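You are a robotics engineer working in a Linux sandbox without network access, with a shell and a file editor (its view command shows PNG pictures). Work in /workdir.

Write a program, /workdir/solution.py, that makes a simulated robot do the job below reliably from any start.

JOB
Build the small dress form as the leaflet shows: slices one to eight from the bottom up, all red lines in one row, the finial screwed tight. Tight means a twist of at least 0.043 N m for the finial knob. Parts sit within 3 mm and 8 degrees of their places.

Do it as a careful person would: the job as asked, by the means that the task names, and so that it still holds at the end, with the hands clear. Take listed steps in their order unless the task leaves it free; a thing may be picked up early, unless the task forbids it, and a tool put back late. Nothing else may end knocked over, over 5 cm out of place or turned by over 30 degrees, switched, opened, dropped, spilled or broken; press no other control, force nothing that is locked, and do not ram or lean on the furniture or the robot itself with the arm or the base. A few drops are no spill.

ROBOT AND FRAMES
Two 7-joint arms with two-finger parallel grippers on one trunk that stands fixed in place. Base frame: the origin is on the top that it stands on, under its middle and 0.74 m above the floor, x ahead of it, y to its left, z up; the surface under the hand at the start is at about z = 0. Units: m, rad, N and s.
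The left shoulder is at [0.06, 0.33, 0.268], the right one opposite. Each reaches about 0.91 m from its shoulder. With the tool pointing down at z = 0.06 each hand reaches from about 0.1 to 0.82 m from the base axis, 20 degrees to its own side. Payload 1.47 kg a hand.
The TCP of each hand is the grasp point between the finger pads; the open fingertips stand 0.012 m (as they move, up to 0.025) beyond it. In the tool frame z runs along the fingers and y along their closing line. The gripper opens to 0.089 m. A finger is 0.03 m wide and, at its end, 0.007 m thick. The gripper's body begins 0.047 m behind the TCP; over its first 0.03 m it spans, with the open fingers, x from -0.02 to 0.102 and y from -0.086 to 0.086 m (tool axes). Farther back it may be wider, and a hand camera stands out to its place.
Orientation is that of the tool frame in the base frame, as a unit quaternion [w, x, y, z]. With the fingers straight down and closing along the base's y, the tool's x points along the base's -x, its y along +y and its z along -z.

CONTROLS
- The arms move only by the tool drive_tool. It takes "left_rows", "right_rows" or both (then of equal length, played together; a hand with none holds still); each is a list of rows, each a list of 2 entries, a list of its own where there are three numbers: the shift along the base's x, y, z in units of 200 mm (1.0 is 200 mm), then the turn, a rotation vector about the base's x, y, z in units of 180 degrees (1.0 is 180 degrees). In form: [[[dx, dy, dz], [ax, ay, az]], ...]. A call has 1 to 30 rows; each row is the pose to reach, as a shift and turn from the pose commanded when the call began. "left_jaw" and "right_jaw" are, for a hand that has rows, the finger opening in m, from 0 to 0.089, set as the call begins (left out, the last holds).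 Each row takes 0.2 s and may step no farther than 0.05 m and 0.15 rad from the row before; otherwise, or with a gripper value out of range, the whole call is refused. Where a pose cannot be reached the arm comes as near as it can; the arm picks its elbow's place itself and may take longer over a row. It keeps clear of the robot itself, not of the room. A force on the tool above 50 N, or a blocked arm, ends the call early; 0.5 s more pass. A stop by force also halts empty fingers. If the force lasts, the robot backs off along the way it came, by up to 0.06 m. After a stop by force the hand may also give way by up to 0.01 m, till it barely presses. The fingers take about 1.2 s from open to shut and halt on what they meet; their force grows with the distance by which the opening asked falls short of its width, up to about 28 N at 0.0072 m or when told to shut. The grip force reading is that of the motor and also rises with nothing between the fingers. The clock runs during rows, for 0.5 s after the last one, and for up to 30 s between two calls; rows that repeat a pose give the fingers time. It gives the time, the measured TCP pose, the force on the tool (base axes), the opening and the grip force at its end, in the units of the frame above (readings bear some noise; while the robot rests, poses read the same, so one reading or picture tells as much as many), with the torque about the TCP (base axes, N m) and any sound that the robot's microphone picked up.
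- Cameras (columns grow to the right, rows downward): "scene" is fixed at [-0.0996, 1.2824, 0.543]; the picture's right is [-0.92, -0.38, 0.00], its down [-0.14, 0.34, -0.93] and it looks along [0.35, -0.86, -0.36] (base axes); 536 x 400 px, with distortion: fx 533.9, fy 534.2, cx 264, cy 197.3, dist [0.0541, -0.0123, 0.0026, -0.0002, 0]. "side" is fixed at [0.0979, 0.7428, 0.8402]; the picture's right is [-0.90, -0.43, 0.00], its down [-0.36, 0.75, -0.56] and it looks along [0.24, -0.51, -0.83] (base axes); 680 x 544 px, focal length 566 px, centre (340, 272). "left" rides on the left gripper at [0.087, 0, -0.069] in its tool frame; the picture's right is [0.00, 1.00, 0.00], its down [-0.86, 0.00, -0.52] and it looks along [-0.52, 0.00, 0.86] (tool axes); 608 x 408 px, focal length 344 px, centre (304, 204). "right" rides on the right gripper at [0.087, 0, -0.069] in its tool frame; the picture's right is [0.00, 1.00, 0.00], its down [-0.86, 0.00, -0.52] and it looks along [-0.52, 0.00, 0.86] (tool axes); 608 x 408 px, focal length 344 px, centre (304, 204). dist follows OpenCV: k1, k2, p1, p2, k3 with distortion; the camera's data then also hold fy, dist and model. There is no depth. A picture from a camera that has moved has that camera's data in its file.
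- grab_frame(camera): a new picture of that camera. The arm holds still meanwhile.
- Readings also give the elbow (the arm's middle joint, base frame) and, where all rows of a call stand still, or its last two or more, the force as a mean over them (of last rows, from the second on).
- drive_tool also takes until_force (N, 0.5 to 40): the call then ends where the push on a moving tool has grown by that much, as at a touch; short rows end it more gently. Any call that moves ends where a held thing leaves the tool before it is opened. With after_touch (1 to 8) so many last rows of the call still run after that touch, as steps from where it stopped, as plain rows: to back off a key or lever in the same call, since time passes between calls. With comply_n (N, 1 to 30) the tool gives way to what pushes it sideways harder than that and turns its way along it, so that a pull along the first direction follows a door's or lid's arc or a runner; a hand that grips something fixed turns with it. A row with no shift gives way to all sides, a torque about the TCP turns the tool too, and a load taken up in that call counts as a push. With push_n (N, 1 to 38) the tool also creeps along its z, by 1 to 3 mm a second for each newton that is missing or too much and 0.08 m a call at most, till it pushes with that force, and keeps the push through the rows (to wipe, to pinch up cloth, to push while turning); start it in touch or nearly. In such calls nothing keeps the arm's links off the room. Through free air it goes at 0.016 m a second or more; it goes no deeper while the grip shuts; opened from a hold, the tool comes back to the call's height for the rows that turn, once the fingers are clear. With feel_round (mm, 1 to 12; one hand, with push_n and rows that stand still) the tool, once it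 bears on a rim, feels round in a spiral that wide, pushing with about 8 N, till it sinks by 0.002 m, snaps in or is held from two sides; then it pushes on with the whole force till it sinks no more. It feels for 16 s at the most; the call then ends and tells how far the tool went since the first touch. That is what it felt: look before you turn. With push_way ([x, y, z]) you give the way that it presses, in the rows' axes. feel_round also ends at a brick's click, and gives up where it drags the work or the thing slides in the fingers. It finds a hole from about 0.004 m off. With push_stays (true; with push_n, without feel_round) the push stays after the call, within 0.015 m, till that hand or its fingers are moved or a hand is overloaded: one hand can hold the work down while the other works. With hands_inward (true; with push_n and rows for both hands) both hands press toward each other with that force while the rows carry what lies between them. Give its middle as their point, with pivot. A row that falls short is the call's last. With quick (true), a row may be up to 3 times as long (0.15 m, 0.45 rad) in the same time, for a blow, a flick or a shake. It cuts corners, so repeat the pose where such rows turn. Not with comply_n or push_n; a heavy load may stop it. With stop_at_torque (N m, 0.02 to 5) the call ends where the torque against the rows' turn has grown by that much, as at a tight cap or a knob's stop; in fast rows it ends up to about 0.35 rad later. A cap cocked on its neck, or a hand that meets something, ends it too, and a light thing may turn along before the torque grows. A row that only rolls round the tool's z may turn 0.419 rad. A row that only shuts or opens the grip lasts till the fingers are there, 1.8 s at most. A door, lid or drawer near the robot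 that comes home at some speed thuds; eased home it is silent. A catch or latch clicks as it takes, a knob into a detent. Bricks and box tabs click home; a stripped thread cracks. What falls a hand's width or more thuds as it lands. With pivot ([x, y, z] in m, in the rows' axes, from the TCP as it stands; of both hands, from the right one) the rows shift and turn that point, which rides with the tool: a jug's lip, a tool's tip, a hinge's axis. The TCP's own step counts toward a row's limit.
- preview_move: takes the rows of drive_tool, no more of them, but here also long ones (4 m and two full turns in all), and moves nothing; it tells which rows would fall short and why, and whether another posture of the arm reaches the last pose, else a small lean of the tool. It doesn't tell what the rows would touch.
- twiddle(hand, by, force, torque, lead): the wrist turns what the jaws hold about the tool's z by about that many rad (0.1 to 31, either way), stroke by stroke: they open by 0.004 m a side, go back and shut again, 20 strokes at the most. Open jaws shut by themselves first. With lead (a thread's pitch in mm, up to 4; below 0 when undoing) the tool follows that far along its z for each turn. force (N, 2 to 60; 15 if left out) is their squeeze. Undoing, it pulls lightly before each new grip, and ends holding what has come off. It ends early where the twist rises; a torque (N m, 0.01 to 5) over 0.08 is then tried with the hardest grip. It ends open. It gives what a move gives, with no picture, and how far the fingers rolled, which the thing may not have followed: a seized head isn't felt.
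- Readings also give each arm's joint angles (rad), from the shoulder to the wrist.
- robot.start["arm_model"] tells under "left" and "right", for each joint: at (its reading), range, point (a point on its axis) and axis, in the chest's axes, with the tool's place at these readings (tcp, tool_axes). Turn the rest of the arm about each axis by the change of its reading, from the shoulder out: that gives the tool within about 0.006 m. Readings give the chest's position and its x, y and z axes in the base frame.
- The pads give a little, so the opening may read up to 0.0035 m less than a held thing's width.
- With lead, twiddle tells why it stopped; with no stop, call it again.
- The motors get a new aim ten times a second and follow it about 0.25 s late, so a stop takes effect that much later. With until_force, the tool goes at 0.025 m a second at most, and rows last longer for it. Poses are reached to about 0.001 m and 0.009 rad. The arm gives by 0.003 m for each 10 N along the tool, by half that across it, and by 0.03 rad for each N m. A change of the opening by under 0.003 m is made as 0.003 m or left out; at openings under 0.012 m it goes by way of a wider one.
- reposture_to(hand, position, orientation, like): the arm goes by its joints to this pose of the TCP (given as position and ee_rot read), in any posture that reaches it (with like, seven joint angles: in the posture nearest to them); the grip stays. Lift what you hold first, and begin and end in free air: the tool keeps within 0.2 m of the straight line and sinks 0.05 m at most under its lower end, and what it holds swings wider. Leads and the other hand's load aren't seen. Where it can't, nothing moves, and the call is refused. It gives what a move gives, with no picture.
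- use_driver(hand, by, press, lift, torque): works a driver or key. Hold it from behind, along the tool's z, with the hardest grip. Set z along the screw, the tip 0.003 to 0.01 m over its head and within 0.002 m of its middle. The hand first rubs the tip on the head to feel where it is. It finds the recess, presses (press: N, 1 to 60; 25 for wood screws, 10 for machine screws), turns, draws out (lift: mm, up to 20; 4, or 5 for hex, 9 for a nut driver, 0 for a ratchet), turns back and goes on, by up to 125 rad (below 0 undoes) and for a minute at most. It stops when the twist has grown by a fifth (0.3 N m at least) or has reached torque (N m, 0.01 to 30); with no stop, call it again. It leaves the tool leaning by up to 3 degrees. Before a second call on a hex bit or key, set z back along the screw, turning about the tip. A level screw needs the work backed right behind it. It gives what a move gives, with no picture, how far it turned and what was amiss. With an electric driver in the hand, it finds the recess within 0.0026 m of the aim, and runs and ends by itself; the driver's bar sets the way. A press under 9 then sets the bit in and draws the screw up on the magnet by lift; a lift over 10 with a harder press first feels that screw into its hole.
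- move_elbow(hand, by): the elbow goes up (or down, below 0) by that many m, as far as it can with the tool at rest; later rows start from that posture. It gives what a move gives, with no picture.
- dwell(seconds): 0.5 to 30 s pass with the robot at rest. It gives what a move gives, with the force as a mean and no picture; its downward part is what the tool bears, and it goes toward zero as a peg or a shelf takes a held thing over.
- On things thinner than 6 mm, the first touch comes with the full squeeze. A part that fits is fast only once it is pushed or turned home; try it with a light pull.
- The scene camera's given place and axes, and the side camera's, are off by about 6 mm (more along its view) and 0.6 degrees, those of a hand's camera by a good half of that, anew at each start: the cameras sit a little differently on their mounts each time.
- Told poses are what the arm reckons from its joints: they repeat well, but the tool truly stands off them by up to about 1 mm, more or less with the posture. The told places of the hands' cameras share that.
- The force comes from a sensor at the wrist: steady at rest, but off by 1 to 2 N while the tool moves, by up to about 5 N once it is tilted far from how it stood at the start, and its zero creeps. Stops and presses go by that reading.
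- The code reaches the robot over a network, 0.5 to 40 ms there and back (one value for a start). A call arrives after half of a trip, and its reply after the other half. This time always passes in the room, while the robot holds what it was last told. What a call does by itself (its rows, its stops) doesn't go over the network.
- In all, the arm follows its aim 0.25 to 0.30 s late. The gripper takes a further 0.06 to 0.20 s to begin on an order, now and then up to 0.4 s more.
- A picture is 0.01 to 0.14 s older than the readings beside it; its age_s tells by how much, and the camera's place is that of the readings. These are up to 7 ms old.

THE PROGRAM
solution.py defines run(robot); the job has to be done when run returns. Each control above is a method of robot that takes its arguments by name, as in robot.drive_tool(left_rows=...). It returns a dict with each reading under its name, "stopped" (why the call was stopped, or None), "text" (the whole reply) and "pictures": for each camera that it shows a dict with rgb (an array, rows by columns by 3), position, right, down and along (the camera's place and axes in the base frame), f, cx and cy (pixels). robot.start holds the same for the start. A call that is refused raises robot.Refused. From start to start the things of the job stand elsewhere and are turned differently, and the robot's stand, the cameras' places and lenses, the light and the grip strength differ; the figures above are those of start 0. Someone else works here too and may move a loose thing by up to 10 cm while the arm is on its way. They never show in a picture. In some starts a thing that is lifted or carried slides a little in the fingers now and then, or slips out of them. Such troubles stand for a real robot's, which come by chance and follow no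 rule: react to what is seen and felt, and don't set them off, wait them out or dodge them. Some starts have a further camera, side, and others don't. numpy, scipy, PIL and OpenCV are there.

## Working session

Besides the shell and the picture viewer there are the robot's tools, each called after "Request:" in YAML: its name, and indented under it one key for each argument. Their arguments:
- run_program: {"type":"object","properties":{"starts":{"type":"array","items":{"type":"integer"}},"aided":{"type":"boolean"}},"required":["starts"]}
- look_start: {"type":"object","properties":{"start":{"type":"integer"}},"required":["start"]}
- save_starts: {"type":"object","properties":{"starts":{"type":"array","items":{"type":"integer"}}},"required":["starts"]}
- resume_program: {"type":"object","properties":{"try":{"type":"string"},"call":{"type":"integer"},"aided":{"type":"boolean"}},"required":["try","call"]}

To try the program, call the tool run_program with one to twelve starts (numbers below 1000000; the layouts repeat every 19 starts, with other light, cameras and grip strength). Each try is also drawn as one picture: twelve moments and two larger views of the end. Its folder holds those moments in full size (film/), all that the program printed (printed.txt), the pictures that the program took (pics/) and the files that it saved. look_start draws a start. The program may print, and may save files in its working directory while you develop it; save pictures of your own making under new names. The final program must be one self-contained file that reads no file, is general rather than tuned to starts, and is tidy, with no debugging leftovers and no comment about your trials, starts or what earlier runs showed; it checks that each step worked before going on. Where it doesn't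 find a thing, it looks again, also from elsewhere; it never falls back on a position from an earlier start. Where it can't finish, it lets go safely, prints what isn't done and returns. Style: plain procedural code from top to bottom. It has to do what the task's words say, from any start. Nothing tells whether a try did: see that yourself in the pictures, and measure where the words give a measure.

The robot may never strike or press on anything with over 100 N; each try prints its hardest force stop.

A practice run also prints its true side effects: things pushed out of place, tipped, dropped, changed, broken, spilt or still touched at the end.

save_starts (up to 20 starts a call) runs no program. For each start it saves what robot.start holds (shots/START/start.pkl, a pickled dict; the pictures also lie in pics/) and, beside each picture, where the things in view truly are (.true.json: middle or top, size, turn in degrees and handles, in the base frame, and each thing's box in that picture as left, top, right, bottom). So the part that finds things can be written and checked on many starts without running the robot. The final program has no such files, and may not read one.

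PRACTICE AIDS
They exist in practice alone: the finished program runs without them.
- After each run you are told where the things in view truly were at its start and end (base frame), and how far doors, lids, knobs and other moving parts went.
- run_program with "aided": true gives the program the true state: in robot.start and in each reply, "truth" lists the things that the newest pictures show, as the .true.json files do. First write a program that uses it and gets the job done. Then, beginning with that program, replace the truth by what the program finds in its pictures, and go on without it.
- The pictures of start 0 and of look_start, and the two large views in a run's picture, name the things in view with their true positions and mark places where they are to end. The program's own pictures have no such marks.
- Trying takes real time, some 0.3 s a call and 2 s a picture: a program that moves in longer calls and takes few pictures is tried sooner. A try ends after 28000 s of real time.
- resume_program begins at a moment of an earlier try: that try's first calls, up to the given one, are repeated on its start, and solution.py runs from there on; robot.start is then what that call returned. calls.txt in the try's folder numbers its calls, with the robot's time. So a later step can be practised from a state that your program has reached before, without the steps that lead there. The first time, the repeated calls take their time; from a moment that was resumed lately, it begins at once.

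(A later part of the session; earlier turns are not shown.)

```bash
cd /workdir && cat src/e_parts.py src/f_fit.py
```

```text
# ---------------------------------------------------------------- the parts (sizes in mm)
# A part's frame: origin under its middle, z up, the red line toward -y, the thick peg toward -x.

SLICES = [f"slice {number}" for number in range(1, 9)]
ORDER = ["foot", "stem", "plate", *SLICES, "neck block", "finial"]
LINED = ["foot", "plate", *SLICES]
SECTIONS = np.array([(40.0, 25.0, 27.0), (41.6, 25.8, 29.8), (38.1, 24.6, 27.3), (30.9, 21.5, 20.5),
                     (28.4, 21.2, 19.1), (33.0, 26.6, 20.5), (37.0, 31.9, 22.3), (42.8, 23.8, 22.6)])
BULGES = np.array([(1.3, 0.9, 1.2), (1.1, 1.0, 0.8), (1.1, 0.4, 0.1), (-0.1, -0.3, 0.0),
                   (0.8, -0.7, 0.3), (0.1, -0.1, 0.4), (0.7, 0.8, 1.1)])
SHOULDER = [(0, 42.8, 23.8, 22.6), (4, 44.6, 22.4, 22.0), (8, 45.2, 20.3, 21.1), (12, 42.3, 17.8, 19.5),
            (15, 36.6, 16.6, 17.8), (18, 30.9, 14.9, 15.8)]
RED_WIDTHS = [10.4, 10.0, 8.3, 7.1, 7.5, 9.4, 10.0, 11.0]
RED = np.array([0.75, -1.25, 0.5], np.float32)
BRASS = np.array([0.3, 0.8, -0.6], np.float32)
DARK = np.array([-0.4, -0.4, -0.2], np.float32)
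DIGITS = """
...---.. ..-++-.. .-###+.. ..-###-. .------. ........ .+####+. ...--...
..-+#-.. .-####+. .+#+##-. ..-###-. .+####-. ..-++-.. .+++##+. .-####-.
.-###-.. .+#+-##. .++--#+. ..+#+#-. .+#+--.. .-####-. ....+#+. .+#++#+.
..-+#-.. .##--##. ....+#+. ..#++#-. .+#--... .+#--#+. ...-##-. .+#--#+.
...+#-.. .-+.-#+. ...-##-. .-#-+#-. .+####-. .+#-.--. ...-#+.. .+#-+#+.
...+#-.. ....+#-. ...-##-. .+#.+#-. .+#++#+. .##---.. ...+#-.. .-####-.
...+#-.. ...-#+.. ....+#+. .++.+#-. .--.-#+. .#####-. ..-##... .+#++#-.
...+#-.. ..-##-.. .++.-#+. .#+-+#+. ....-#+. .##++#+. ..-#+... .+#--#+.
...+#-.. ..+#-... .##.-#+. -######. .++.-#+. .##--#+. ..+#-... .+#.-#+.
...+#-.. .-##-... .+#+##-. .---+#+. .##--#+. .##--#+. ..##-... .+#--#+.
...+#-.. .+####+. .-+##+.. ....+#-. .+####-. .+#++#+. .-##.... .-####-.
...++-.. .++++++. ........ .....-.. ..++++.. .-####-. ..--.... ..+++-..
""".split()


def oval(z, half_length, front, back, power=2.27, count=64):
    angle = (np.arange(count) + 0.5) * 2 * np.pi / count
    x, y = np.cos(angle), np.sin(angle)
    radius = (np.abs(x) ** power + np.abs(y) ** power) ** (-1 / power)
    return np.column_stack([half_length * radius * x, np.where(y < 0, front, back) * radius * y, np.full(count, z)])


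def turned(profile, x=0.0, count=32):
    return np.array([oval(z, r, r, r, 2, count) + [x, 0, 0] for z, r in profile])


def square_peg(bottom, top, half):
    return np.array([[(x, y, z) for x, y in ((half, half), (-half, half), (-half, -half), (half, -half))]
                     for z in (bottom, top)])


def round_pegs(z):
    return [turned([(z, r), (z + 6.6, r)], x, 16) for x, r in ((-12, 4.55), (12, 3.25))]


def solid(pieces, rise, period, red=(), red_width=0.0, holes=(), mark=None, faces=()):
    """A model made of convex pieces from the bottom up, each a pile of rings.

    The next part sits higher by rise. The part looks the same after a turn by period. A red line runs along the
    (y, z) points of red, and holes are rings in the underside. By its mark it is known when it stands upright,
    by the marks on its faces when it has tumbled.
    """
    vertices, built = np.zeros((0, 3)), []
    for rings in pieces:
        index = len(vertices) + np.arange(rings.size // 3).reshape(rings.shape[:2])
        ahead = np.roll(rings, -1, 1)
        sides = unit(np.cross(ahead[1:] - rings[:-1], rings[1:] - ahead[:-1]))
        lid = np.broadcast_to(UP, sides[:1].shape)
        edges = np.stack([np.vstack([index, index[:-1]]), np.vstack([np.roll(index, -1, 1), index[1:]])], 2)
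        normals = np.stack([np.vstack([-lid, sides, sides]), np.vstack([sides, lid, np.roll(sides, 1, 1)])], 2)
        sharp = normals.prod(2).sum(2) < 0.62
        built.append({"index": index.ravel(), "edges": edges[sharp], "normals": normals[sharp],
                      "red": np.zeros(sharp.sum(), bool), "base": rings[0, 0, 2] / 1000})
        vertices = np.vstack([vertices, rings.reshape(-1, 3)])
    lines = [(np.vstack([ring, ring[0]]), np.tile(-UP, (len(ring), 1)), False) for ring in holes]
    for side in (1, -1) if len(red) else ():
        path = np.column_stack([np.full(len(red), side * red_width / 2), red])
        lines.append((path[::side], unit(np.cross([1, 0, 0], np.diff(path, axis=0)))[::side], True))
    body = built[0]
    for path, outward, is_red in lines:
        index = len(vertices) + np.arange(len(path))
        body["edges"] = np.vstack([body["edges"], np.column_stack([index[:-1], index[1:]])])
        body["normals"] = np.vstack([body["normals"], np.stack([outward, outward], 1)])
        body["red"] = np.append(body["red"], np.full(len(outward), is_red))
        vertices = np.vstack([vertices, path])
    return {"vertices": vertices / 1000, "pieces": built, "rise": rise / 1000, "period": period, "mark": mark,
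            "faces": faces, "body": pieces[0].reshape(-1, 3) / 1000, "radius": np.hypot(*vertices[:, :2].T).max() / 1000}


def marking(x, y, z, ink, colour, anchor=(0, 0, 0)):
    """A pattern on a part: how much of the colour lies at which points. Its anchor shows as a small spot."""
    return {"points": np.stack(np.broadcast_arrays(x, y, z), -1).reshape(-1, 3) / 1000, "colour": colour,
            "ink": unit((ink - np.mean(ink)).ravel()), "anchor": np.array(anchor) / 1000}


def digit(k, x, y):
    ink = np.pad([[".-+#".index(c) / 3 for c in row] for row in DIGITS[k::8]], 1)
    across, along = np.meshgrid(np.arange(-4.5, 5), np.arange(6.5, -7, -1))
    return marking(x + across, y + along, 18, cv2.GaussianBlur(ink, (0, 0), 0.5), DARK, (x, y, 18))


def red_line(near, far):
    """A red line on a part's top, between two (y, z) points."""
    x, part = np.meshgrid(np.arange(-6.0, 7), np.linspace(0, 1, 10))
    return marking(x, *(a + (b - a) * part for a, b in zip(near, far)), np.exp(-(x / 1.6) ** 2), RED)


def dots(places, radii, z, height, colour):
    """Holes or peg tops at these x, each sampled on two circles inside it and on two round it."""
    x, ring, angle = np.meshgrid(places, np.arange(4), np.arange(12) * np.pi / 6, indexing="ij")
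    radius = np.array(radii)[:, :, None]
    return marking(x + radius * np.cos(angle), radius * np.sin(angle), z + height * (ring < 2), 1.0 * (ring < 2),
                   colour, (places[0], 0, z + height))


def slice_rings(k):
    if k == 7:
        return SHOULDER
    return [(18 * u, *((1 - u) * SECTIONS[k] + u * SECTIONS[k + 1] + 4 * u * (1 - u) * BULGES[k]))
            for u in np.linspace(0, 1, 5)]


def slice_body(k):
    return np.array([oval(*ring) for ring in slice_rings(k)])


def hole(radius):
    return dots((0,), [(0.35 * radius, 0.7 * radius, 1.65 * radius, 2.2 * radius)], 0, 0, DARK)


def slice_model(k):
    pegs, mark = (round_pegs(18), digit(k, 0, -13)) if k < 7 else ([square_peg(18, 24.4, 4.0)], digit(k, 19, 0))
    red = [(-front, z) for z, _, front, _ in slice_rings(k)[:5 if k < 7 else 4]]
    holes = [oval(0, r, r, r, 2, 16) + [x, 0, 0] for x, r in ((-12, 5.2), (12, 3.9))]
    under = dots((-12, 12), [(2, 4, 6.5, 9), (1.4, 2.8, 5.1, 7.5)], 0, 0, DARK)
    return solid([slice_body(k), *pegs], 18, 2 * np.pi, red, RED_WIDTHS[k], holes, mark, (mark, under))


STUD = dots((0,), [(0.7, 1.6, 7.5, 10)], 15, 7, BRASS)
MODELS = {
    "foot": solid([turned([(0, 55.3), (5.9, 55.3), (8.8, 52.3), (18, 12)], count=72), square_peg(18, 27.5, 5.1)],
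                  18, 2 * np.pi, [(-52, 9.2), (-24, 13.2), (-17, 16.4)], 2.8, mark=red_line((-24, 13.2), (-48, 9.8))),
    "stem": solid([turned([(0, 14), (13, 14), (18.3, 9)]), turned([(18.3, 9), (25.6, 13), (27.6, 13.1)]),
                   square_peg(28, 34.6, 5.1)], 28, np.pi / 2, faces=(None, hole(5.5))),
    "plate": solid([np.array([oval(z, *SECTIONS[0]) for z in (0, 12)]), *round_pegs(12)], 12, 2 * np.pi,
                   [(-25.3, 0), (-25.3, 12.3), (-11, 12.3)], 2.1, square_peg(0, 1, 5.6)[:1],
                   mark=red_line((-12, 12.3), (-22, 12.3)),
                   faces=(dots((-12, 12), [(1.5, 3, 11, 15), (1, 2, 10, 14)], 12, 6.6, -DARK), hole(5.5))),
    **{name: slice_model(k) for k, name in enumerate(SLICES)},
    "neck block": solid([turned([(0, 12.8), (14.9, 12.6)]), turned([(16, 2.8), (23.5, 2.6)], count=16)], 16, 0,
                        mark=STUD, faces=(STUD, hole(4.5))),
    "finial": solid([turned([(0, 8.9), (4, 9.7), (8, 10.5), (12, 10.9), (15, 10.5), (18, 9.1), (20, 5.2), (21, 2)])],
                    21, 0, holes=turned([(0, 3.0)], count=16), faces=(None, hole(3.0))),
    "torso": solid([slice_body(k) + [0, 0, 57.5 + 18 * k] for k in range(2, 8)], 202, 2 * np.pi)}
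SEATS = dict(zip(ORDER, np.cumsum([0] + [MODELS[name]["rise"] for name in ORDER])))

# ---------------------------------------------------------------- fitting a part's outline to pictures

def told_camera(picture):
    T = shift(*picture["position"])
    T[:3, :3] = Rotation.from_matrix(np.column_stack([picture[k] for k in ("right", "down", "along")])).as_matrix()
    return T


def make_view(picture, tool, mount, jaw):
    return {"rgb": picture["rgb"].astype(np.float32), "f": picture["f"], "centre": (picture["cx"], picture["cy"]),
            "tool": tool, "mount": mount, "jaw": jaw, "covers": []}


def camera_of(view):
    return view["tool"] @ view["mount"]


def project(view, points, T=np.eye(4)):
    local = apply(inverse(camera_of(view)) @ T, points)
    return local[..., :2] / np.maximum(local[..., 2:], 0.005) * view["f"] + view["centre"]


def cast(view, pixel, z):
    """The point at height z that a pixel shows."""
    camera = camera_of(view)
    ray = camera[:3, :3] @ np.append((np.asarray(pixel) - view["centre"]) / view["f"], 1)
    return camera[:3, 3] + ray * (z - camera[2, 3]) / min(ray[2], -1e-6)


def pixels(image, places):
    flat = np.asarray(places, np.float32).reshape(-1, 2)
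    padded = np.resize(flat, (len(flat) // 1024 + 1, 1024, 2))
    values = cv2.remap(image, padded, None, cv2.INTER_LINEAR, borderMode=cv2.BORDER_REPLICATE)
    return values.reshape(-1, *image.shape[2:])[:len(flat)].reshape(*np.shape(places)[:-1], *image.shape[2:])


def hull_of(places):
    return cv2.convexHull(places.astype(np.float32), returnPoints=False)[:, 0]


def depth_inside(hull, places):
    """How deep pixels lie inside a convex polygon (negative outside)."""
    inward = unit((np.roll(hull, -1, 0) - hull)[:, ::-1] * [-1, 1])
    return (places @ inward.T - (hull * inward).sum(1)).min(1)


def finger_covers(view):
    """Polygons that the two fingers hide."""
    tip, half = fingertip(view["jaw"]), view["jaw"] / 2
    covers = []
    for side in (-1, 1):
        corners = [[x, side * (half + y), tip + z] for x in (-0.016, 0.016)
                   for y, z in ((0, 0), (0.007, 0), (0, -0.05), (0.016, -0.05))]
        places = project(view, corners, view["tool"])
        covers.append(places[hull_of(places)])
    return covers


def in_sight(view, places, margin=3.0):
    size = np.array(view["rgb"].shape[1::-1])
    seen = np.all((places > margin) & (places < size - 1 - margin), axis=1)
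    for cover in finger_covers(view) + view["covers"]:
        seen &= depth_inside(cover, places) < -margin
    return seen


def outline(view, model, T, spacing=3.0):
    """Points on the part's visible edges, with their pixels and their normals in the picture."""
    vertices = model["vertices"]
    places = project(view, vertices, T)
    eye = apply(inverse(T), camera_of(view)[:3, 3])
    ends, red, owners, hulls = [], [], [], []
    for number, piece in enumerate(model["pieces"]):
        hull = piece["index"][hull_of(places[piece["index"]])]
        sight = unit(eye - vertices[piece["edges"][:, 0]])
        facing = np.einsum("ek,efk->ef", sight, piece["normals"]).min(1) > 0.12
        ends += [np.column_stack([hull, np.roll(hull, -1)]), piece["edges"][facing]]
        red += [np.zeros(len(hull), bool), piece["red"][facing]]
        owners.append(np.full(len(hull) + facing.sum(), number))
        hulls.append(places[hull])
    ends, red, owners = np.vstack(ends), np.concatenate(red), np.concatenate(owners)
    along = places[ends[:, 1]] - places[ends[:, 0]]
    length = np.linalg.norm(along, axis=1)
    passed = np.cumsum(length)
    marks = np.arange(min(spacing, passed[-1]) / 2, passed[-1], max(spacing, passed[-1] / 600))
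    edge = np.searchsorted(passed, marks)
    part = (1 - (passed[edge] - marks) / length[edge])[:, None]
    points = vertices[ends[edge, 0]] * (1 - part) + vertices[ends[edge, 1]] * part
    places = project(view, points, T)
    seen = in_sight(view, places)
    share = seen.mean()
    owner, bases = owners[edge], np.array([piece["base"] for piece in model["pieces"]])
    for number, hull in enumerate(hulls):
        behind = (owner != number) & ((owner < number) == (eye[2] > bases[np.maximum(owner, number)]))
        seen[behind] &= depth_inside(hull, places[behind]) < -1.5
    edge = edge[seen]
    return {"points": points[seen], "places": places[seen], "normals": unit(along[edge, ::-1] * [1, -1]),
            "red": red[edge], "share": share}


def edge_profiles(view, line, reach):
    """The strength of colour steps along each normal, every half pixel within reach."""
    offsets = np.arange(-reach - 2, reach + 2.1, 0.5)
    across = line["normals"][:, ::-1] * [1, -1]
    places = (line["places"][:, None, None] + offsets[:, None, None] * line["normals"][:, None, None]
              + np.array([-1.2, 0, 1.2])[:, None] * across[:, None, None])
    colours = pixels(view["rgb"], places).mean(2)
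    taps = np.arange(-4, 5) * np.exp(-np.arange(-4, 5) ** 2 / 4.5)
    steps = np.lib.stride_tricks.sliding_window_view(colours, 9, axis=1) @ (2 * taps / (taps @ np.arange(-4, 5)))
    strength = np.where(line["red"][:, None], np.maximum(steps @ RED, 0), np.linalg.norm(steps, axis=2))
    level = colours.mean((1, 2))[:, None]
    return offsets[4:-4], strength * np.sqrt(150 / (level + 30))


def find_edges(view, line, reach):
    """For each outline point, how far along its normal the likeliest edge lies, and a weight."""
    offsets, strength = edge_profiles(view, line, reach)
    before, here, after = strength[:, :-2], strength[:, 1:-1], strength[:, 2:]
    merit = np.where((here >= before) & (here > after), here ** 0.7 * np.exp(-(offsets[1:-1] / reach) ** 2), 0)
    rows, best = np.arange(len(merit)), merit.argmax(1)
    before, here, after = before[rows, best], here[rows, best], after[rows, best]
    offset = offsets[1:-1][best] + 0.25 * (before - after) / np.minimum(before - 2 * here + after, -1e-6)
    weight = (merit[rows, best] > 0) * here ** 2 / (here ** 2 + 8.0 ** 2)
    return np.clip(offset, -reach, reach), weight / (1 + (3 * offset / reach) ** 2) ** 2


def edge_maps(view):
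    """For eight directions, how clearly each pixel shows an edge across that direction (0 to 1)."""
    if "maps" not in view:
        smooth = cv2.GaussianBlur(view["rgb"], (0, 0), 1.1)
        across, down = (cv2.Sobel(smooth, cv2.CV_32F, dx, 1 - dx, scale=1 / 8) for dx in (1, 0))
        xx, xy, yy = (cv2.transform(a * b, np.ones((1, 3))) for a, b in ((across, across), (across, down), (down, down)))
        steps = np.array([np.sqrt(np.abs(c * c * xx + 2 * c * s * xy + s * s * yy)) for c, s in
                          np.float32([(np.cos(angle), np.sin(angle)) for angle in np.arange(8) * np.pi / 8])])
        view["maps"] = np.maximum(steps - np.roll(steps, 4, 0), 0) / (steps + 3)
    return view["maps"]


def outline_scores(view, line, moves):
    """How well the outline lies on edges when it is moved by each of these whole pixel steps."""
    maps = edge_maps(view)
    _, height, width = maps.shape
    direction = np.round(np.arctan2(*line["normals"].T[::-1]) * 8 / np.pi).astype(int) % 8
    columns, rows = np.round(line["places"]).astype(int).T
    columns, rows = np.clip(columns + moves[:, :1], 0, width - 1), np.clip(rows + moves[:, 1:], 0, height - 1)
    return maps.ravel()[(direction * height + rows) * width + columns].mean(1)


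def find_shift(view, line, reach):
    """The pixel step within reach that best lays the whole outline on edges, and its score."""
    steps = np.arange(-reach, reach + 1)
    moves = np.stack(np.meshgrid(steps, steps), 2).reshape(-1, 2)
    scores = outline_scores(view, line, moves)
    return moves[scores.argmax()], scores.max()


def twist(step):
    return shift(*step[:3]) @ turn(*step[3:])


def edge_terms(view, model, T, reach):
    """The outline's errors and weights, and its slopes for small motions of the part, the camera and the tool."""
    line = outline(view, model, T)
    if len(line["points"]) < 12:
        return np.zeros(0), np.zeros(0), np.zeros((0, 18))
    if reach > 9:
        move, score = find_shift(view, line, reach)
        error = line["normals"] @ move
        weight = np.full(len(error), 8 * (score > 0.25) / len(error))
    else:
        error, weight = find_edges(view, line, reach)
    seen_from = inverse(camera_of(view)) @ T
    points = apply(seen_from, line["points"])
    depth, normals = points[:, 2:], line["normals"]
    gradient = view["f"] / depth * np.hstack([normals, -(normals * points[:, :2]).sum(1, keepdims=True) / depth])
    slopes = []
    for frame, sign in ((inverse(seen_from), 1), (np.eye(4), -1), (view["mount"], -1)):
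        way = sign * gradient @ frame[:3, :3].T
        slopes += [way, np.cross(apply(frame, points), way)]
    return error, weight, np.hstack(slopes)


def refine(views, name, T, slack, reaches=(6, 5, 4, 3, 2, 2), mount_slack=(1e-7,) * 6):
    """Fits a part's pose, and if it is given slack the camera's mount, to pictures of one hand.

    A slack tells how far each of x, y, z and the three turns may be off. Returns the pose and the mount.
    """
    count = 12 + 6 * len(views)
    spread = np.concatenate([slack, mount_slack, np.tile([0.0004] * 3 + [0.0008] * 3, len(views))])
    state = np.zeros(count)
    for reach in reaches:
        normal, pull = np.diag(spread ** -2.0), -state / spread ** 2
        for k, view in enumerate(views):
            index = np.r_[:12, 12 + 6 * k:18 + 6 * k]
            if reach > 9:
                edge_maps(view)
            moved = {**view, "mount": view["mount"] @ twist(state[6:12]), "tool": view["tool"] @ twist(state[index[12:]])}
            error, weight, slopes = edge_terms(moved, MODELS[name], T @ twist(state[:6]), reach)
            normal[np.ix_(index, index)] += slopes.T @ (slopes * weight[:, None])
            pull[index] += slopes.T @ (weight * error)
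        state += np.linalg.solve(normal, pull)
    return T @ twist(state[:6]), views[0]["mount"] @ twist(state[6:12])


def mark_shades(view, mark, poses):
    """For each pose of a part, the picture's pattern at the place of its mark, without its level and contrast."""
    local = (inverse(camera_of(view)) @ poses).astype(np.float32)
    x, y, z = (local[:, :3, :3] @ mark["points"].T.astype(np.float32) + local[:, :3, 3:]).swapaxes(0, 1)
    scale = view["f"] / np.maximum(z, 0.005)
    places = np.stack([x * scale + view["centre"][0], y * scale + view["centre"][1]], 2)
    shade = pixels(cv2.transform(view["rgb"], mark["colour"][None]), places)
    shade -= shade.mean(1, keepdims=True)
    return shade / np.sqrt((shade ** 2).sum(1, keepdims=True) + 9 * shade.shape[1])


def mark_score(view, mark, poses):
    """For each pose of a part, how well the picture shows its mark there (-1 to 1)."""
    return mark_shades(view, mark, poses) @ mark["ink"]


def edge_score(view, name, T):
    """How well the picture shows the part's outline at this pose (0 to 1)."""
    line = outline(view, MODELS[name], T)
    return find_shift(view, line, 1)[1] if line["share"] > 0.35 and len(line["points"]) > 12 else 0.0


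def middle_of(name, T):
    return apply(T, MODELS[name]["rise"] / 2 * UP)


def best_shift(view, name, T, reach):
    """The shift of T, within reach (m) and level if seen from above, at which the outline fits best: (score, pose)."""
    line, camera = outline(view, MODELS[name], T), camera_of(view)
    if len(line["points"]) <= 12:
        return -1.0, T
    sight = middle_of(name, T) - camera[:3, 3]
    move, score = find_shift(view, line, int(reach * view["f"] / np.linalg.norm(sight)) + 1)
    ray = sight + camera[:3, :2] @ move * (sight @ camera[:3, 2]) / view["f"]
    return score, shift(*(ray * sight[2] / ray[2] if unit(ray)[2] < -0.4 else ray) - sight) @ T


def best_of(scored):
    return max(scored, key=lambda entry: entry[0])


def search(view, name, T, reach, yaws=(0.0,)):
    """The pose, within reach of T and turned by one of the yaws, whose outline fits best."""
    return best_of(best_shift(view, name, T @ turn(0, 0, yaw), reach) for yaw in yaws)[1]
```

```bash
cd /workdir && cat src/g_find.py src/g_tumbled.py
```

```text
# ---------------------------------------------------------------- recognising parts

def dark_spots(view, channel, size, z, sign=1):
    """Places at height z that look dark (with sign -1, light) in a colour channel over about this radius, by rank."""
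    eye = camera_of(view)[:3, 3]
    scale = min(1.0, 4.5 * (eye[2] - z) / (size * view["f"]))
    weight = np.ones(view["rgb"].shape[:2], np.float32)
    for cover in finger_covers(view) + view["covers"]:
        cv2.fillConvexPoly(weight, np.round(cover).astype(np.int32), 0.0)
    weight = cv2.erode(weight, np.ones((7, 7)))
    shade, weight = (cv2.GaussianBlur(cv2.resize(image, None, fx=scale, fy=scale, interpolation=cv2.INTER_AREA), (0, 0), 2.7)
                     for image in (sign * np.log(view["rgb"][..., channel] + 12) * weight, weight))
    xx, xy, yy = (cv2.Sobel(shade / (weight + 1e-4), cv2.CV_32F, 2 - k, k, scale=0.25) for k in range(3))
    depth = (xx + yy - np.hypot(xx - yy, 2 * xy)) * (weight > 0.6)
    rows, columns = np.nonzero((depth == cv2.dilate(depth, np.ones((7, 7)))) & (depth > 0.002))
    found = (np.column_stack([columns, rows])[np.argsort(-depth[rows, columns])] + 0.5) / scale - 0.5
    places = np.array([cast(view, pixel, z) for pixel in found]).reshape(-1, 3)
    length = np.linalg.norm(places - eye, axis=1)
    return places[(length < 0.55) & (eye[2] - z > 0.6 * length)]


def level_poses(places, yaws):
    poses = np.tile(np.eye(4), (len(places), len(yaws), 1, 1))
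    poses[..., :3, :3] = Rotation.from_rotvec(np.outer(yaws, UP)).as_matrix()
    poses[..., :3, 3] = np.asarray(places)[:, None]
    return poses.reshape(-1, 4, 4)


def measure(views, name, T, reach, tilt=0.002):
    """Fits a part that stands within reach of T to the views."""
    keyed = MODELS[name]["period"] > 0
    T = search(views[-1], name, T, reach, np.radians([0, -5, 5, -10, 10]) if keyed else [0])
    return refine(views, name, T, [0.003, 0.003, 0.003, tilt, tilt, 0.1 if keyed else 1e-5])[0]


def slice_guesses(view, names, place):
    """Names and poses of the slices whose digit may be the dark patch at this place."""
    poses = level_poses(place + np.mgrid[-3:4, -3:4, :1].reshape(3, -1).T * 0.0013, np.arange(36) * np.pi / 18)
    grid = MODELS[SLICES[0]]["mark"]
    shades, guesses = mark_shades(view, grid, poses @ shift(*-grid["anchor"])), []
    for name in names:
        mark = MODELS[name]["mark"]
        scores = shades @ mark["ink"]
        first = scores.argmax()
        second = np.argmax(scores * (poses[:, :3, 0] @ poses[first, :3, 0] < 0))
        guesses += [(scores[k], name, poses[k] @ shift(*-mark["anchor"])) for k in (first, second)]
    guesses.sort(key=lambda guess: -guess[0])
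    return [(name, T) for score, name, T in guesses[:4] if score > max(0.7, guesses[0][0] - 0.15)]


def outline_guess(view, name, place):
    """The pose at which a dark part would best explain the dark patch at this place."""
    model = MODELS[name]
    T = shift(*place - model["rise"] / 2 * UP)
    T = search(view, name, T, 0.3 * model["radius"] + 0.004, np.arange(12 if name == "plate" else 1) * np.pi / 12)
    if name == "stem":
        return search(view, name, T, 0.001, np.arange(6) * np.pi / 12)
    if model["period"]:
        yaws = np.arange(120) * np.pi / 60
        tries = T @ level_poses(np.zeros((1, 3)), yaws if name == "foot" else yaws[np.abs(np.sin(yaws)) < 0.2])
        return tries[mark_score(view, model["mark"], tries).argmax()]
    return T


def is_material(name, shade):
    """Whether the logarithm of a colour suits the black foot, the brass finial or the brown wooden parts."""
    reddish, yellowish = shade[:2] - shade[1:]
    return reddish < 0.2 if name == "foot" else reddish > 0.08 and (yellowish > 0.62) == (name == "finial")


def figure(view, name, T):
    """How cleanly a dark part's silhouette parts from its surroundings (0 to 1); 0 if the colour isn't the part's."""
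    places = project(view, MODELS[name]["vertices"], T)
    low, high = places.min(0), places.max(0)
    grid = (low + high) / 2 + np.mgrid[-0.7:0.7:24j, -0.7:0.7:24j].reshape(2, -1).T * (high - low)
    grid = grid[in_sight(view, grid)]
    pieces = [places[piece["index"]] for piece in MODELS[name]["pieces"]]
    depth = np.max([depth_inside(piece[hull_of(piece)], grid) for piece in pieces], 0) / (high - low).mean()
    colours = np.log(pixels(view["rgb"], grid) + 8)
    inside, outside = colours[depth > 0.02], colours[(depth < -0.02) & (depth > -0.15)]
    if min(len(inside), len(outside)) < 20:
        return 0.0
    own, around = np.median(inside, 0), np.median(outside, 0)
    if not is_material(name, own) or own[2] > around[2] - 0.1:
        return 0.0
    way = (np.eye(3) - 0.8 / 3) @ (own - around)
    between = way @ (own + around) / 2
    return max(0.0, np.mean(inside @ way > between) - np.mean(outside @ way > between))


def likeness(view, name, T):
    """How clearly the view shows this loose part at this pose: 1 to 2, or 0 if it doesn't."""
    signs = [mark_score(view, MODELS[name]["mark"], T[None])[0]] if MODELS[name]["mark"] else []
    if name not in SLICES and not (name == "plate" and signs[0] > 0.88):
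        signs.insert(0, figure(view, name, T))
    edge = edge_score(view, name, T)
    if edge < 0.42 or signs[0] < 0.6 or signs[-1] < 0.45 or edge + np.mean(signs) < (1.25 if name == "stem" else 1.33):
        return 0.0
    return edge + np.mean(signs) - 0.1 * (name == "stem")


def recognise(view, names, floor, allowed):
    """Sightings (likeness, name, pose, view) of upright parts at about this floor height, at places that are allowed."""
    guesses = []
    for group, channel, size, z, most in ((SLICES, 0, 0.005, 0.018, 24), (["plate"], 2, 0.03, 0.006, 5),
                                          (["stem", "neck block", "finial"], 2, 0.013, 0.01, 8), (["foot"], 2, 0.05, 0.009, 3)):
        wanted = [name for name in group if name in names]
        places = dark_spots(view, channel, size, floor + z) if wanted else np.zeros((0, 3))
        for place in places[allowed(places)][:most]:
            guesses += (slice_guesses(view, wanted, place) if group is SLICES else
                        [(name, outline_guess(view, name, place)) for name in wanted])
    sightings = []
    for name, T in guesses:
        if edge_score(view, name, search(view, name, T, 0.002, [0, -0.1, 0.1])) > 0.33:
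            T = measure([view], name, T, 0.004)
            sightings.append((likeness(view, name, T), name, T, view))
    view.pop("maps", None)
    return [sighting for sighting in sightings if sighting[0] > 0]


def roughness(view, points):
    """How steeply the picture changes at each point: small on bare wood or felt, nan where it is hidden."""
    shade = cv2.GaussianBlur(np.log(view["rgb"] + 20), (0, 0), 1.3)
    slope = np.hypot(*(cv2.Sobel(shade, cv2.CV_32F, dx, 1 - dx, scale=1 / 8) for dx in (1, 0))).max(2)
    places = project(view, points)
    seen = in_sight(view, places.reshape(-1, 2)).reshape(places.shape[:-1])
    return np.where(seen, pixels(slope, places), np.nan)


def covered_by(view, name, T):
    """The view with what this part hides left out."""
    places = project(view, MODELS[name]["vertices"], T)
    return {**view, "covers": [places[hull_of(places)]]}


# ---------------------------------------------------------------- recognising a part that has tumbled

def attitudes(step, spins):
    """Rotations that point a part's z every way, about step apart, each spun round z in so many ways."""
    rank, spin = np.mgrid[:int(4 * np.pi / step ** 2), :spins].reshape(2, -1)
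    slope, bearing = np.arccos(1 - 2 * rank / rank.max()), 2.4 * rank
    return Rotation.from_euler("ZYZ", np.column_stack([bearing, slope, 2 * np.pi * spin / spins - bearing])).as_matrix()


def resting_poses(view, name, anchor, places, floor, turns):
    """The part in each attitude on the floor, with its anchor where the view shows each of the places."""
    eye = camera_of(view)[:3, 3]
    rays = np.reshape(places, (-1, 1, 3)) - eye
    height = floor - (turns[:, 2] @ (MODELS[name]["vertices"] - anchor).T).min(1)
    poses = np.tile(np.eye(4), (len(rays), len(turns), 1, 1))
    poses[..., :3, :3] = turns
    poses[..., :3, 3] = eye + rays * (height[:, None] - eye[2]) / rays[..., 2:] - turns @ anchor
    return poses.reshape(-1, 4, 4)


def face_guesses(view, name, floor, allowed):
    """For each spot that may belong to a face of a slice or the plate, the poses that best explain it."""
    eye, turns, guesses = camera_of(view)[:3, 3], attitudes(0.25, 36), []
    for side, mark in zip((1, -1), MODELS[name]["faces"]):
        places, matches = dark_spots(view, 0, 0.005, floor + 0.02, -np.sign(mark["colour"][0])), []
        for place in places[allowed(places)][:24]:
            facing = turns[side * turns[:, :, 2] @ unit(eye - place) > 0.55]
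            near = place + np.mgrid[-1:2, -1:2, :1].reshape(3, -1).T * 0.0013
            poses = resting_poses(view, name, mark["anchor"], near, floor + 0.003, facing)
            scores = mark_score(view, mark, poses).reshape(len(near), -1)
            best = np.argsort(-scores.max(0))[:60]
            matches.append((scores.max(), poses[scores.argmax(0)[best] * len(facing) + best]))
        guesses += [poses for score, poses in sorted(matches, key=lambda match: -match[0])[:3] if score > 0.6]
    return guesses


def blob_guesses(view, name, floor, allowed):
    """For each patch that has the colour of a small round part, that part in all attitudes."""
    places, anchor = dark_spots(view, 2, 0.013, floor + 0.012), MODELS[name]["rise"] / 2 * UP
    disc = MODELS[name]["body"] * [0.6, 0.6, 0]
    return [resting_poses(view, name, anchor, place, floor, attitudes(0.28, 1)) for place in places[allowed(places)][:8]
            if is_material(name, np.log(np.median(pixels(view["rgb"], project(view, place + disc)), 0) + 8))]


def lowest_point(name, T):
    return apply(T, MODELS[name]["vertices"])[:, 2].min()


def tumbled_likeness(view, name, T):
    """How clearly the view shows the part at this pose, whichever side it is seen from (about 0 to 2)."""
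    sight = unit(apply(inverse(T), camera_of(view)[:3, 3]))[2]
    face = MODELS[name]["faces"][int(sight < 0)]
    mark = mark_score(view, face, T[None])[0] if face and abs(sight) > 0.4 else 0.6
    return edge_score(view, name, T) + (mark if name in LINED else figure(view, name, T) + (mark - 0.6) / 3)


def fit_freely(views, name, T):
    """Fits a part in any attitude to the views, from near T: (likeness, pose)."""
    fits = []
    for spin in (0, 0.52, 1.05) if name == "stem" else (0,):
        fit, _ = refine(views, name, T @ turn(0, 0, spin), [0.008] * 3 + [0.2, 0.2, 0.2 if MODELS[name]["period"] else 1e-5],
                        (8, 7, 6, 5, 4, 3, 2, 2))
        fits.append((np.mean([tumbled_likeness(view, name, fit) for view in views]) * (lowest_point(name, fit) > -0.003), fit))
    return best_of(fits)


def tumbled_guesses(views, name, floor, allowed):
    """For each place at which the first view seems to show the part, the best (likeness, pose) over all views."""
    guesses = []
    for poses in (face_guesses if name in LINED else blob_guesses)(views[0], name, floor, allowed):
        found = [[best_shift(view, name, T, 0.004 if name in LINED else 0.01) for view in views] for T in poses]
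        scores = np.array([np.mean([score for score, _ in shifted]) for shifted in found])
        if scores.max() > 0.25:
            guesses.append(best_of([fit_freely(views, name, np.mean([T for _, T in found[k]], 0))
                                    for k in np.argsort(-scores)[:5]]))
    return sorted(guesses, key=lambda guess: -guess[0])


def likeliest_pose(views, name, guess):
    """The pose, in any attitude and near the guess, that best explains some close views: (likeness, pose)."""
    place, floor = middle_of(name, guess), max(lowest_point(name, guess), 0.0)
    fits = [fit_freely(views, name, search(views[0], name, guess, 0.006))]
    for k in range(len(views)):
        fits += tumbled_guesses(views[k:] + views[:k], name, floor, lambda places: np.hypot(*(places - place)[:, :2].T) < 0.035)
    return best_of(fits)


def is_tumbled(name, T):
    return tilt_of(T) > (1.9 if name in LINED else 0.6)


def settled(name, T):
    """A measured pose made exact: flat if the part stands on the table or a tray, with y level if it has rolled."""
    x, y, _ = apply(T, MODELS[name]["rise"] * UP)
    floor = TRAY * (T[2, 3] > TRAY / 2)
    if tilt_of(T) < (0.04 if name in LINED else 0.1):
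        return upright(x, y, floor if abs(T[2, 3] - floor) < 0.004 else T[2, 3], yaw_of(T))
    return T @ turn(0, 0, np.arctan2(-T[2, 1], -T[2, 0])) if is_tumbled(name, T) and name not in LINED else T
```

```bash
cd /workdir && cat src/h_survey.py src/i_setup.py
```

```text
# ---------------------------------------------------------------- looking round

def fixed_balls(job):
    """What stands on the table and may hide a part: the arms' columns, the camera stand and the form."""
    columns = [arm["balls"][arm["link"] == 0] for arm in job["arm"].values()]
    return np.vstack([*columns, pedestal_balls()[:20], form_balls(job)])


def on_open_table(job, places):
    """Which places lie on the table, clear of the robot, the leaflet and the form."""
    aside, ahead = places[:, 1] - job["room"]["middle"], job["room"]["leaflet"] - places[:, 0]
    free = ball_gaps(places[:, None], 0.012, fixed_balls(job)) > 0
    return free & (places[:, 0] > -0.05) & (ahead > np.where(np.abs(aside) < 0.25, -0.01, -0.15)) & (aside > -0.68)


def table_spots(job, x, y, reach_x, reach_y):
    """A grid of places round (x, y) at which a part might stand."""
    spots = np.mgrid[x - reach_x:x + reach_x:0.025, y - reach_y:y + reach_y:0.025, 0.02:0.021].reshape(3, -1).T
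    return spots[on_open_table(job, spots)]


def spots_shown(job, hand, tool, spots, distance):
    """Which spots the hand's camera would show well from this pose."""
    view = {**job["lens"][hand], "tool": tool, "mount": job["mount"][hand], "jaw": jaw_of(job, hand), "covers": []}
    eye, balls = camera_of(view)[:3, 3], fixed_balls(job)
    rays = spots - eye
    length = np.linalg.norm(rays, axis=1)
    shown = in_sight(view, project(view, spots), 0.035 * view["f"] / distance)
    shown &= (length < 1.25 * distance) & (rays[:, 2] < -0.72 * length)
    along = np.clip(unit(rays) @ (balls[:, :3] - eye).T, 0, length[:, None] - 0.02)
    passing = np.linalg.norm(eye + along[..., None] * unit(rays)[:, None] - balls[:, :3], axis=2)
    return shown & np.all(passing > np.minimum(balls[:, 3] + 0.01, cdist(spots, balls[:, :3]) - 0.005), axis=1)


def views_over(job, hand, spots, distance):
    """Moves the hand from one vantage to the next till its camera has shown the spots, and yields each view."""
    rng, tools = job["chance"], []
    for spot in spots[rng.integers(0, len(spots), 120)] if len(spots) else ():
        inward = job["arm"][hand]["point"][0] - spot
        tool = pointing_down(*spot, np.arctan2(inward[1], inward[0]) + rng.uniform(-1.9, 1.9), rng.uniform(-0.3, 0.3))
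        camera = tool @ job["mount"][hand]
        tools.append(shift(*(spot - apply(camera, [0, -0.12 * distance, distance]))) @ tool)
    if not tools:
        return
    Q, gaps = postures(job, hand, np.array(tools)[:, None])
    tools, Q = np.array(tools)[gaps > 0.015], Q[gaps > 0.015]
    shown = np.array([spots_shown(job, hand, tool, spots, distance) for tool in tools]).reshape(len(tools), len(spots))
    while shown.sum(1).max(initial=0) > min(2, len(spots) // 4):
        best = np.argmax(shown.sum(1) / (4 + np.abs(Q - joints(job, hand)).max(1)))
        if travel(job, hand, tools[best], Q[best]):
            yield look(job, hand)
            shown[:, shown[best]] = False
        shown[best] = False


def hands_near(job, y):
    return HANDS if y > job["room"]["middle"] else HANDS[::-1]


def views_round(job, T, height=0.0, distance=0.27):
    """Yields views of the table at some height: round the pose T if there is one, then all over."""
    middle = job["room"]["middle"]
    areas = [] if T is None else [(hand, T[0, 3], T[1, 3], 0.125, 0.125) for hand in hands_near(job, T[1, 3])]
    for reach_x, reach_y in ((0.26, 0.22), (0.36, 0.34)):
        areas += [(hand, 0.26, middle + side * reach_y, reach_x, reach_y) for hand, side in (("right", -1), ("left", 1))]
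    for hand, *area in areas:
        park(job, other_hand(hand))
        yield from views_over(job, hand, table_spots(job, *area) + height * UP, distance)


def loose_parts(job):
    return ORDER[ORDER.index(job["top"]) + 1:]


def seat_of(job, name):
    return job["form"] @ shift(0, 0, SEATS[name])


def whereabouts(job):
    """The likeliest pose of each loose part that has been seen, and the view of it. No two share a place."""
    found = {}
    for _, name, T, view in sorted(job["sightings"], key=lambda sighting: -sighting[0]):
        if name not in found and all(np.linalg.norm((T - other)[:2, 3]) > 0.018 for other, _ in found.values()):
            found[name] = T, view
    return found


def forget(job, name):
    job["sightings"] = [sighting for sighting in job["sightings"] if sighting[1] != name]


def note_parts(job, view):
    job["sightings"] += recognise(view, loose_parts(job), 0.003, lambda places: on_open_table(job, places))


def survey(job):
    """Looks over the table till all loose parts have been seen."""
    for view in views_round(job, None):
        note_parts(job, view)
        if set(loose_parts(job)) <= set(whereabouts(job)):
            break


def close_views(job, place):
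    """Up to three views of a place from close by and from different sides, the steepest first."""
    tools = np.array([pointing_down(*place, yaw, lean) @ shift(-0.02, 0, -back)
                      for yaw in np.arange(12) * np.pi / 6 for lean in (0.3, 0, -0.3) for back in (0.11, 0.17, 0.24)])
    views = []
    for hand in hands_near(job, place[1]):
        if len(views) < 2:
            park(job, other_hand(hand))
            set_jaw(job, hand, 0.02)
            Q, gaps = postures(job, hand, tools[:, None])
            eyes = (tools @ job["mount"][hand])[:, :3, 3] - place
            merit = unit(eyes)[:, 2] - 3 * np.linalg.norm(eyes, axis=1) - 0.01 * np.abs(Q - joints(job, hand)).max(1)
            for k in np.argsort(-merit):
                novel = all(unit(eyes[k]) @ unit(camera_of(view)[:3, 3] - place) < 0.84 for view in views)
                if len(views) < 3 and novel and gaps[k] > 0.005 and spots_shown(job, hand, tools[k], place[None], 0.3)[0] \
                        and travel(job, hand, tools[k], Q[k]):
                    views.append(look(job, hand))
    return views


def examine(job, name, guess):
    """Looks closely where a part seems to be, and notes it if it is there, whichever way up. True if it is."""
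    place, lowest = middle_of(name, guess), apply(guess, MODELS[name]["vertices"])[:, 2].min()
    views, guesses = close_views(job, place), [guess]
    if not views:
        return False
    for view in views:
        guesses += tumbled_guesses(view, name, lowest, lambda places: np.hypot(*(places - place)[:, :2].T) < 0.035)[:4]
    fits = [fit_freely(views, name, search(views[0], name, T, 0.004)) for T in guesses]
    T = max(fits, key=lambda T: np.mean([tumbled_likeness(view, name, T) for view in views]))
    if np.mean([edge_score(view, name, T) for view in views]) < 0.42 or is_taken(job, name, T):
        return False
    forget(job, name)
    job["sightings"].append((2.0, name, settled(name, T), views[0]))
    return True


def is_taken(job, name, T):
    """Whether another part is known to be where this one would be."""
    others = [middle_of(other, pose) for other, (pose, _) in whereabouts(job).items() if other != name]
    others += [middle_of(other, seat_of(job, other)) for other in ORDER[:ORDER.index(job["top"]) + 1]]
    return cdist([middle_of(name, T)], others).min() < 0.011


def find_part(job, name, last):
    """Looks for a part that is missing: round its last place, all over the table and on the form. True if found."""
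    seat, examined = seat_of(job, name), []
    if last is not None and np.linalg.norm((last - seat)[:2, 3]) < 0.06 and examine(job, name, seat):
        return True
    for view in views_round(job, last):
        note_parts(job, view)
        guesses = [T for other, (T, _) in whereabouts(job).items() if other == name]
        guesses += [T for T in tumbled_guesses(view, name, 0.003, lambda places: on_open_table({**job, "form": None}, places))
                    if tumbled_likeness(view, name, T) > 1.15]
        forget(job, name)
        for T in guesses:
            if not is_taken(job, name, T) and sum(np.linalg.norm(middle_of(name, T) - place) < 0.02 for place in examined) < 1:
                examined.append(middle_of(name, T))
                if examine(job, name, T):
                    return True
    return examine(job, name, seat)


def find_form(job):
    """Looks for the foot, or for the highest slice on it. True if found."""
    name = "foot" if SEATS[job["top"]] < SEATS["slice 1"] else min(job["top"], "slice 8", key=ORDER.index)
    start = shift(0.3, 0.06, 0) if job["form"] is None else job["form"]
    for view in views_round(job, start, SEATS[name], 0.36 - 0.6 * SEATS[name]):
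        found = recognise(view, [name], SEATS[name], lambda places: on_open_table({**job, "form": None}, places))
        if found:
            T = best_of(found)[2]
            job["form"] = upright(T[0, 3], T[1, 3], 0, yaw_of(T))
            return True
    return False


# ---------------------------------------------------------------- getting ready

def new_job(robot):
    """All that is known about the robot and the work. The room is taken as tight till it has been seen."""
    job = {"robot": robot, "now": dict(robot.start), "chance": np.random.default_rng(0),
           "arm": {hand: build_arm(robot.start, hand) for hand in HANDS},
           "shut": dict.fromkeys(HANDS, False), "form": None, "top": "foot",
           "sightings": [], "tried grips": [], "tried ways": []}
    arm, pictures = job["arm"]["right"], robot.start["pictures"]
    reached = np.min(ball_centres(arm, joints(job, "right"))[0, :, 1] - arm["balls"][:, 3])
    job["room"] = {"leaflet": 0.42, "middle": min(0.225, reached + WALL - 0.01)}
    job["told mount"] = {hand: inverse(tool_pose(job, hand)) @ told_camera(pictures[hand]) for hand in HANDS}
    job["mount"] = dict(job["told mount"])
    job["lens"] = {hand: make_view(pictures[hand], None, None, 0) for hand in HANDS}
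    return job


def leaflet_edge(job, views):
    """How far ahead the leaflet begins: where, behind the foot, the yellow of the wood gives way to paper."""
    room = job["room"]
    points = np.moveaxis(np.mgrid[room["leaflet"] - 0.05:0.62:0.005, -0.08:0.081:0.01, :1], 0, -1)[:, :, 0]
    points[..., 1] += room["middle"]
    yellow = []
    for view in views:
        places = project(view, points)
        seen = in_sight(view, places.reshape(-1, 2)).reshape(places.shape[:2])
        yellow.append(np.ma.array(np.log(pixels(view["rgb"], places) + 8) @ [1, 0, -1], mask=~seen))
    profile = np.ma.median(np.ma.hstack(yellow), axis=1).filled(0.0)
    drop = np.convolve(profile, [-0.25] * 4 + [0.25] * 4, "valid")
    return points[4 + drop.argmax(), 0, 0] - 0.012 if drop.max() > 0.15 else room["leaflet"]


def calibrate(job, hand):
    """Views the foot from all round to learn how the hand's camera truly sits. False if the foot didn't stay."""
    x, y, _ = job["form"][:3, 3]
    vantages = [(0.9, 0.08), (1.7, 0.2), (2.5, 0.07), (3.0, 0.1), (-2.5, 0.2), (-1.7, 0.08), (-0.9, 0.16), (0, 0.1)]
    tools = np.array([pointing_down(x, y, 0.01, yaw, lean) @ shift(0, 0, -back)
                      for yaw, back in vantages for lean in (0, 0.35, -0.3)])
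    Q, gaps = postures(job, hand, tools[:, None], "table")
    chosen = np.argmax(gaps.reshape(-1, 3) > 0.012, axis=1) + 3 * np.arange(len(vantages))
    views = []
    for k in chosen[np.argsort(-Q[chosen, 6] * np.sign(joints(job, hand)[6]))]:
        if gaps[k] > 0.012 and travel(job, hand, tools[k], Q[k]):
            views.append(look(job, hand))
            if edge_score(views[-1], "foot", measure(views[-1:], "foot", job["form"], 0.025, 0.02)) < 0.35:
                return False
    if len(views) < 4:
        return False
    T, mount = refine(views, "foot", job["form"], [0.01, 0.01, 0.0005, 0.002, 0.002, 0.1],
                      (25, 10, 9, 9, 7, 6, 5, 4, 3, 2, 2), [0.005] * 3 + [0.01] * 3)
    views = [{**view, "mount": mount} for view in views]
    if min(edge_score(view, "foot", T) for view in views) < 0.45:
        return False
    job["mount"][hand], job["form"] = mount, upright(T[0, 3], T[1, 3], 0, yaw_of(T))
    job["room"]["leaflet"] = leaflet_edge(job, views)
    return True


def get_ready(job):
    """Finds the foot, calibrates both hand cameras on it and surveys the parts. True if building can begin."""
    for hand in HANDS:
        set_jaw(job, hand, 0.02)
    if not find_form(job):
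        return False
    x, y, _ = job["form"][:3, 3]
    job["room"] = {"leaflet": max(job["room"]["leaflet"] - 0.01, x + 0.12), "middle": y}
    for hand in HANDS:
        for attempt in range(5):
            park(job, other_hand(hand))
            if calibrate(job, hand):
                break
            if attempt == 4 or not find_form(job):
                return False
    survey(job)
    return True
```

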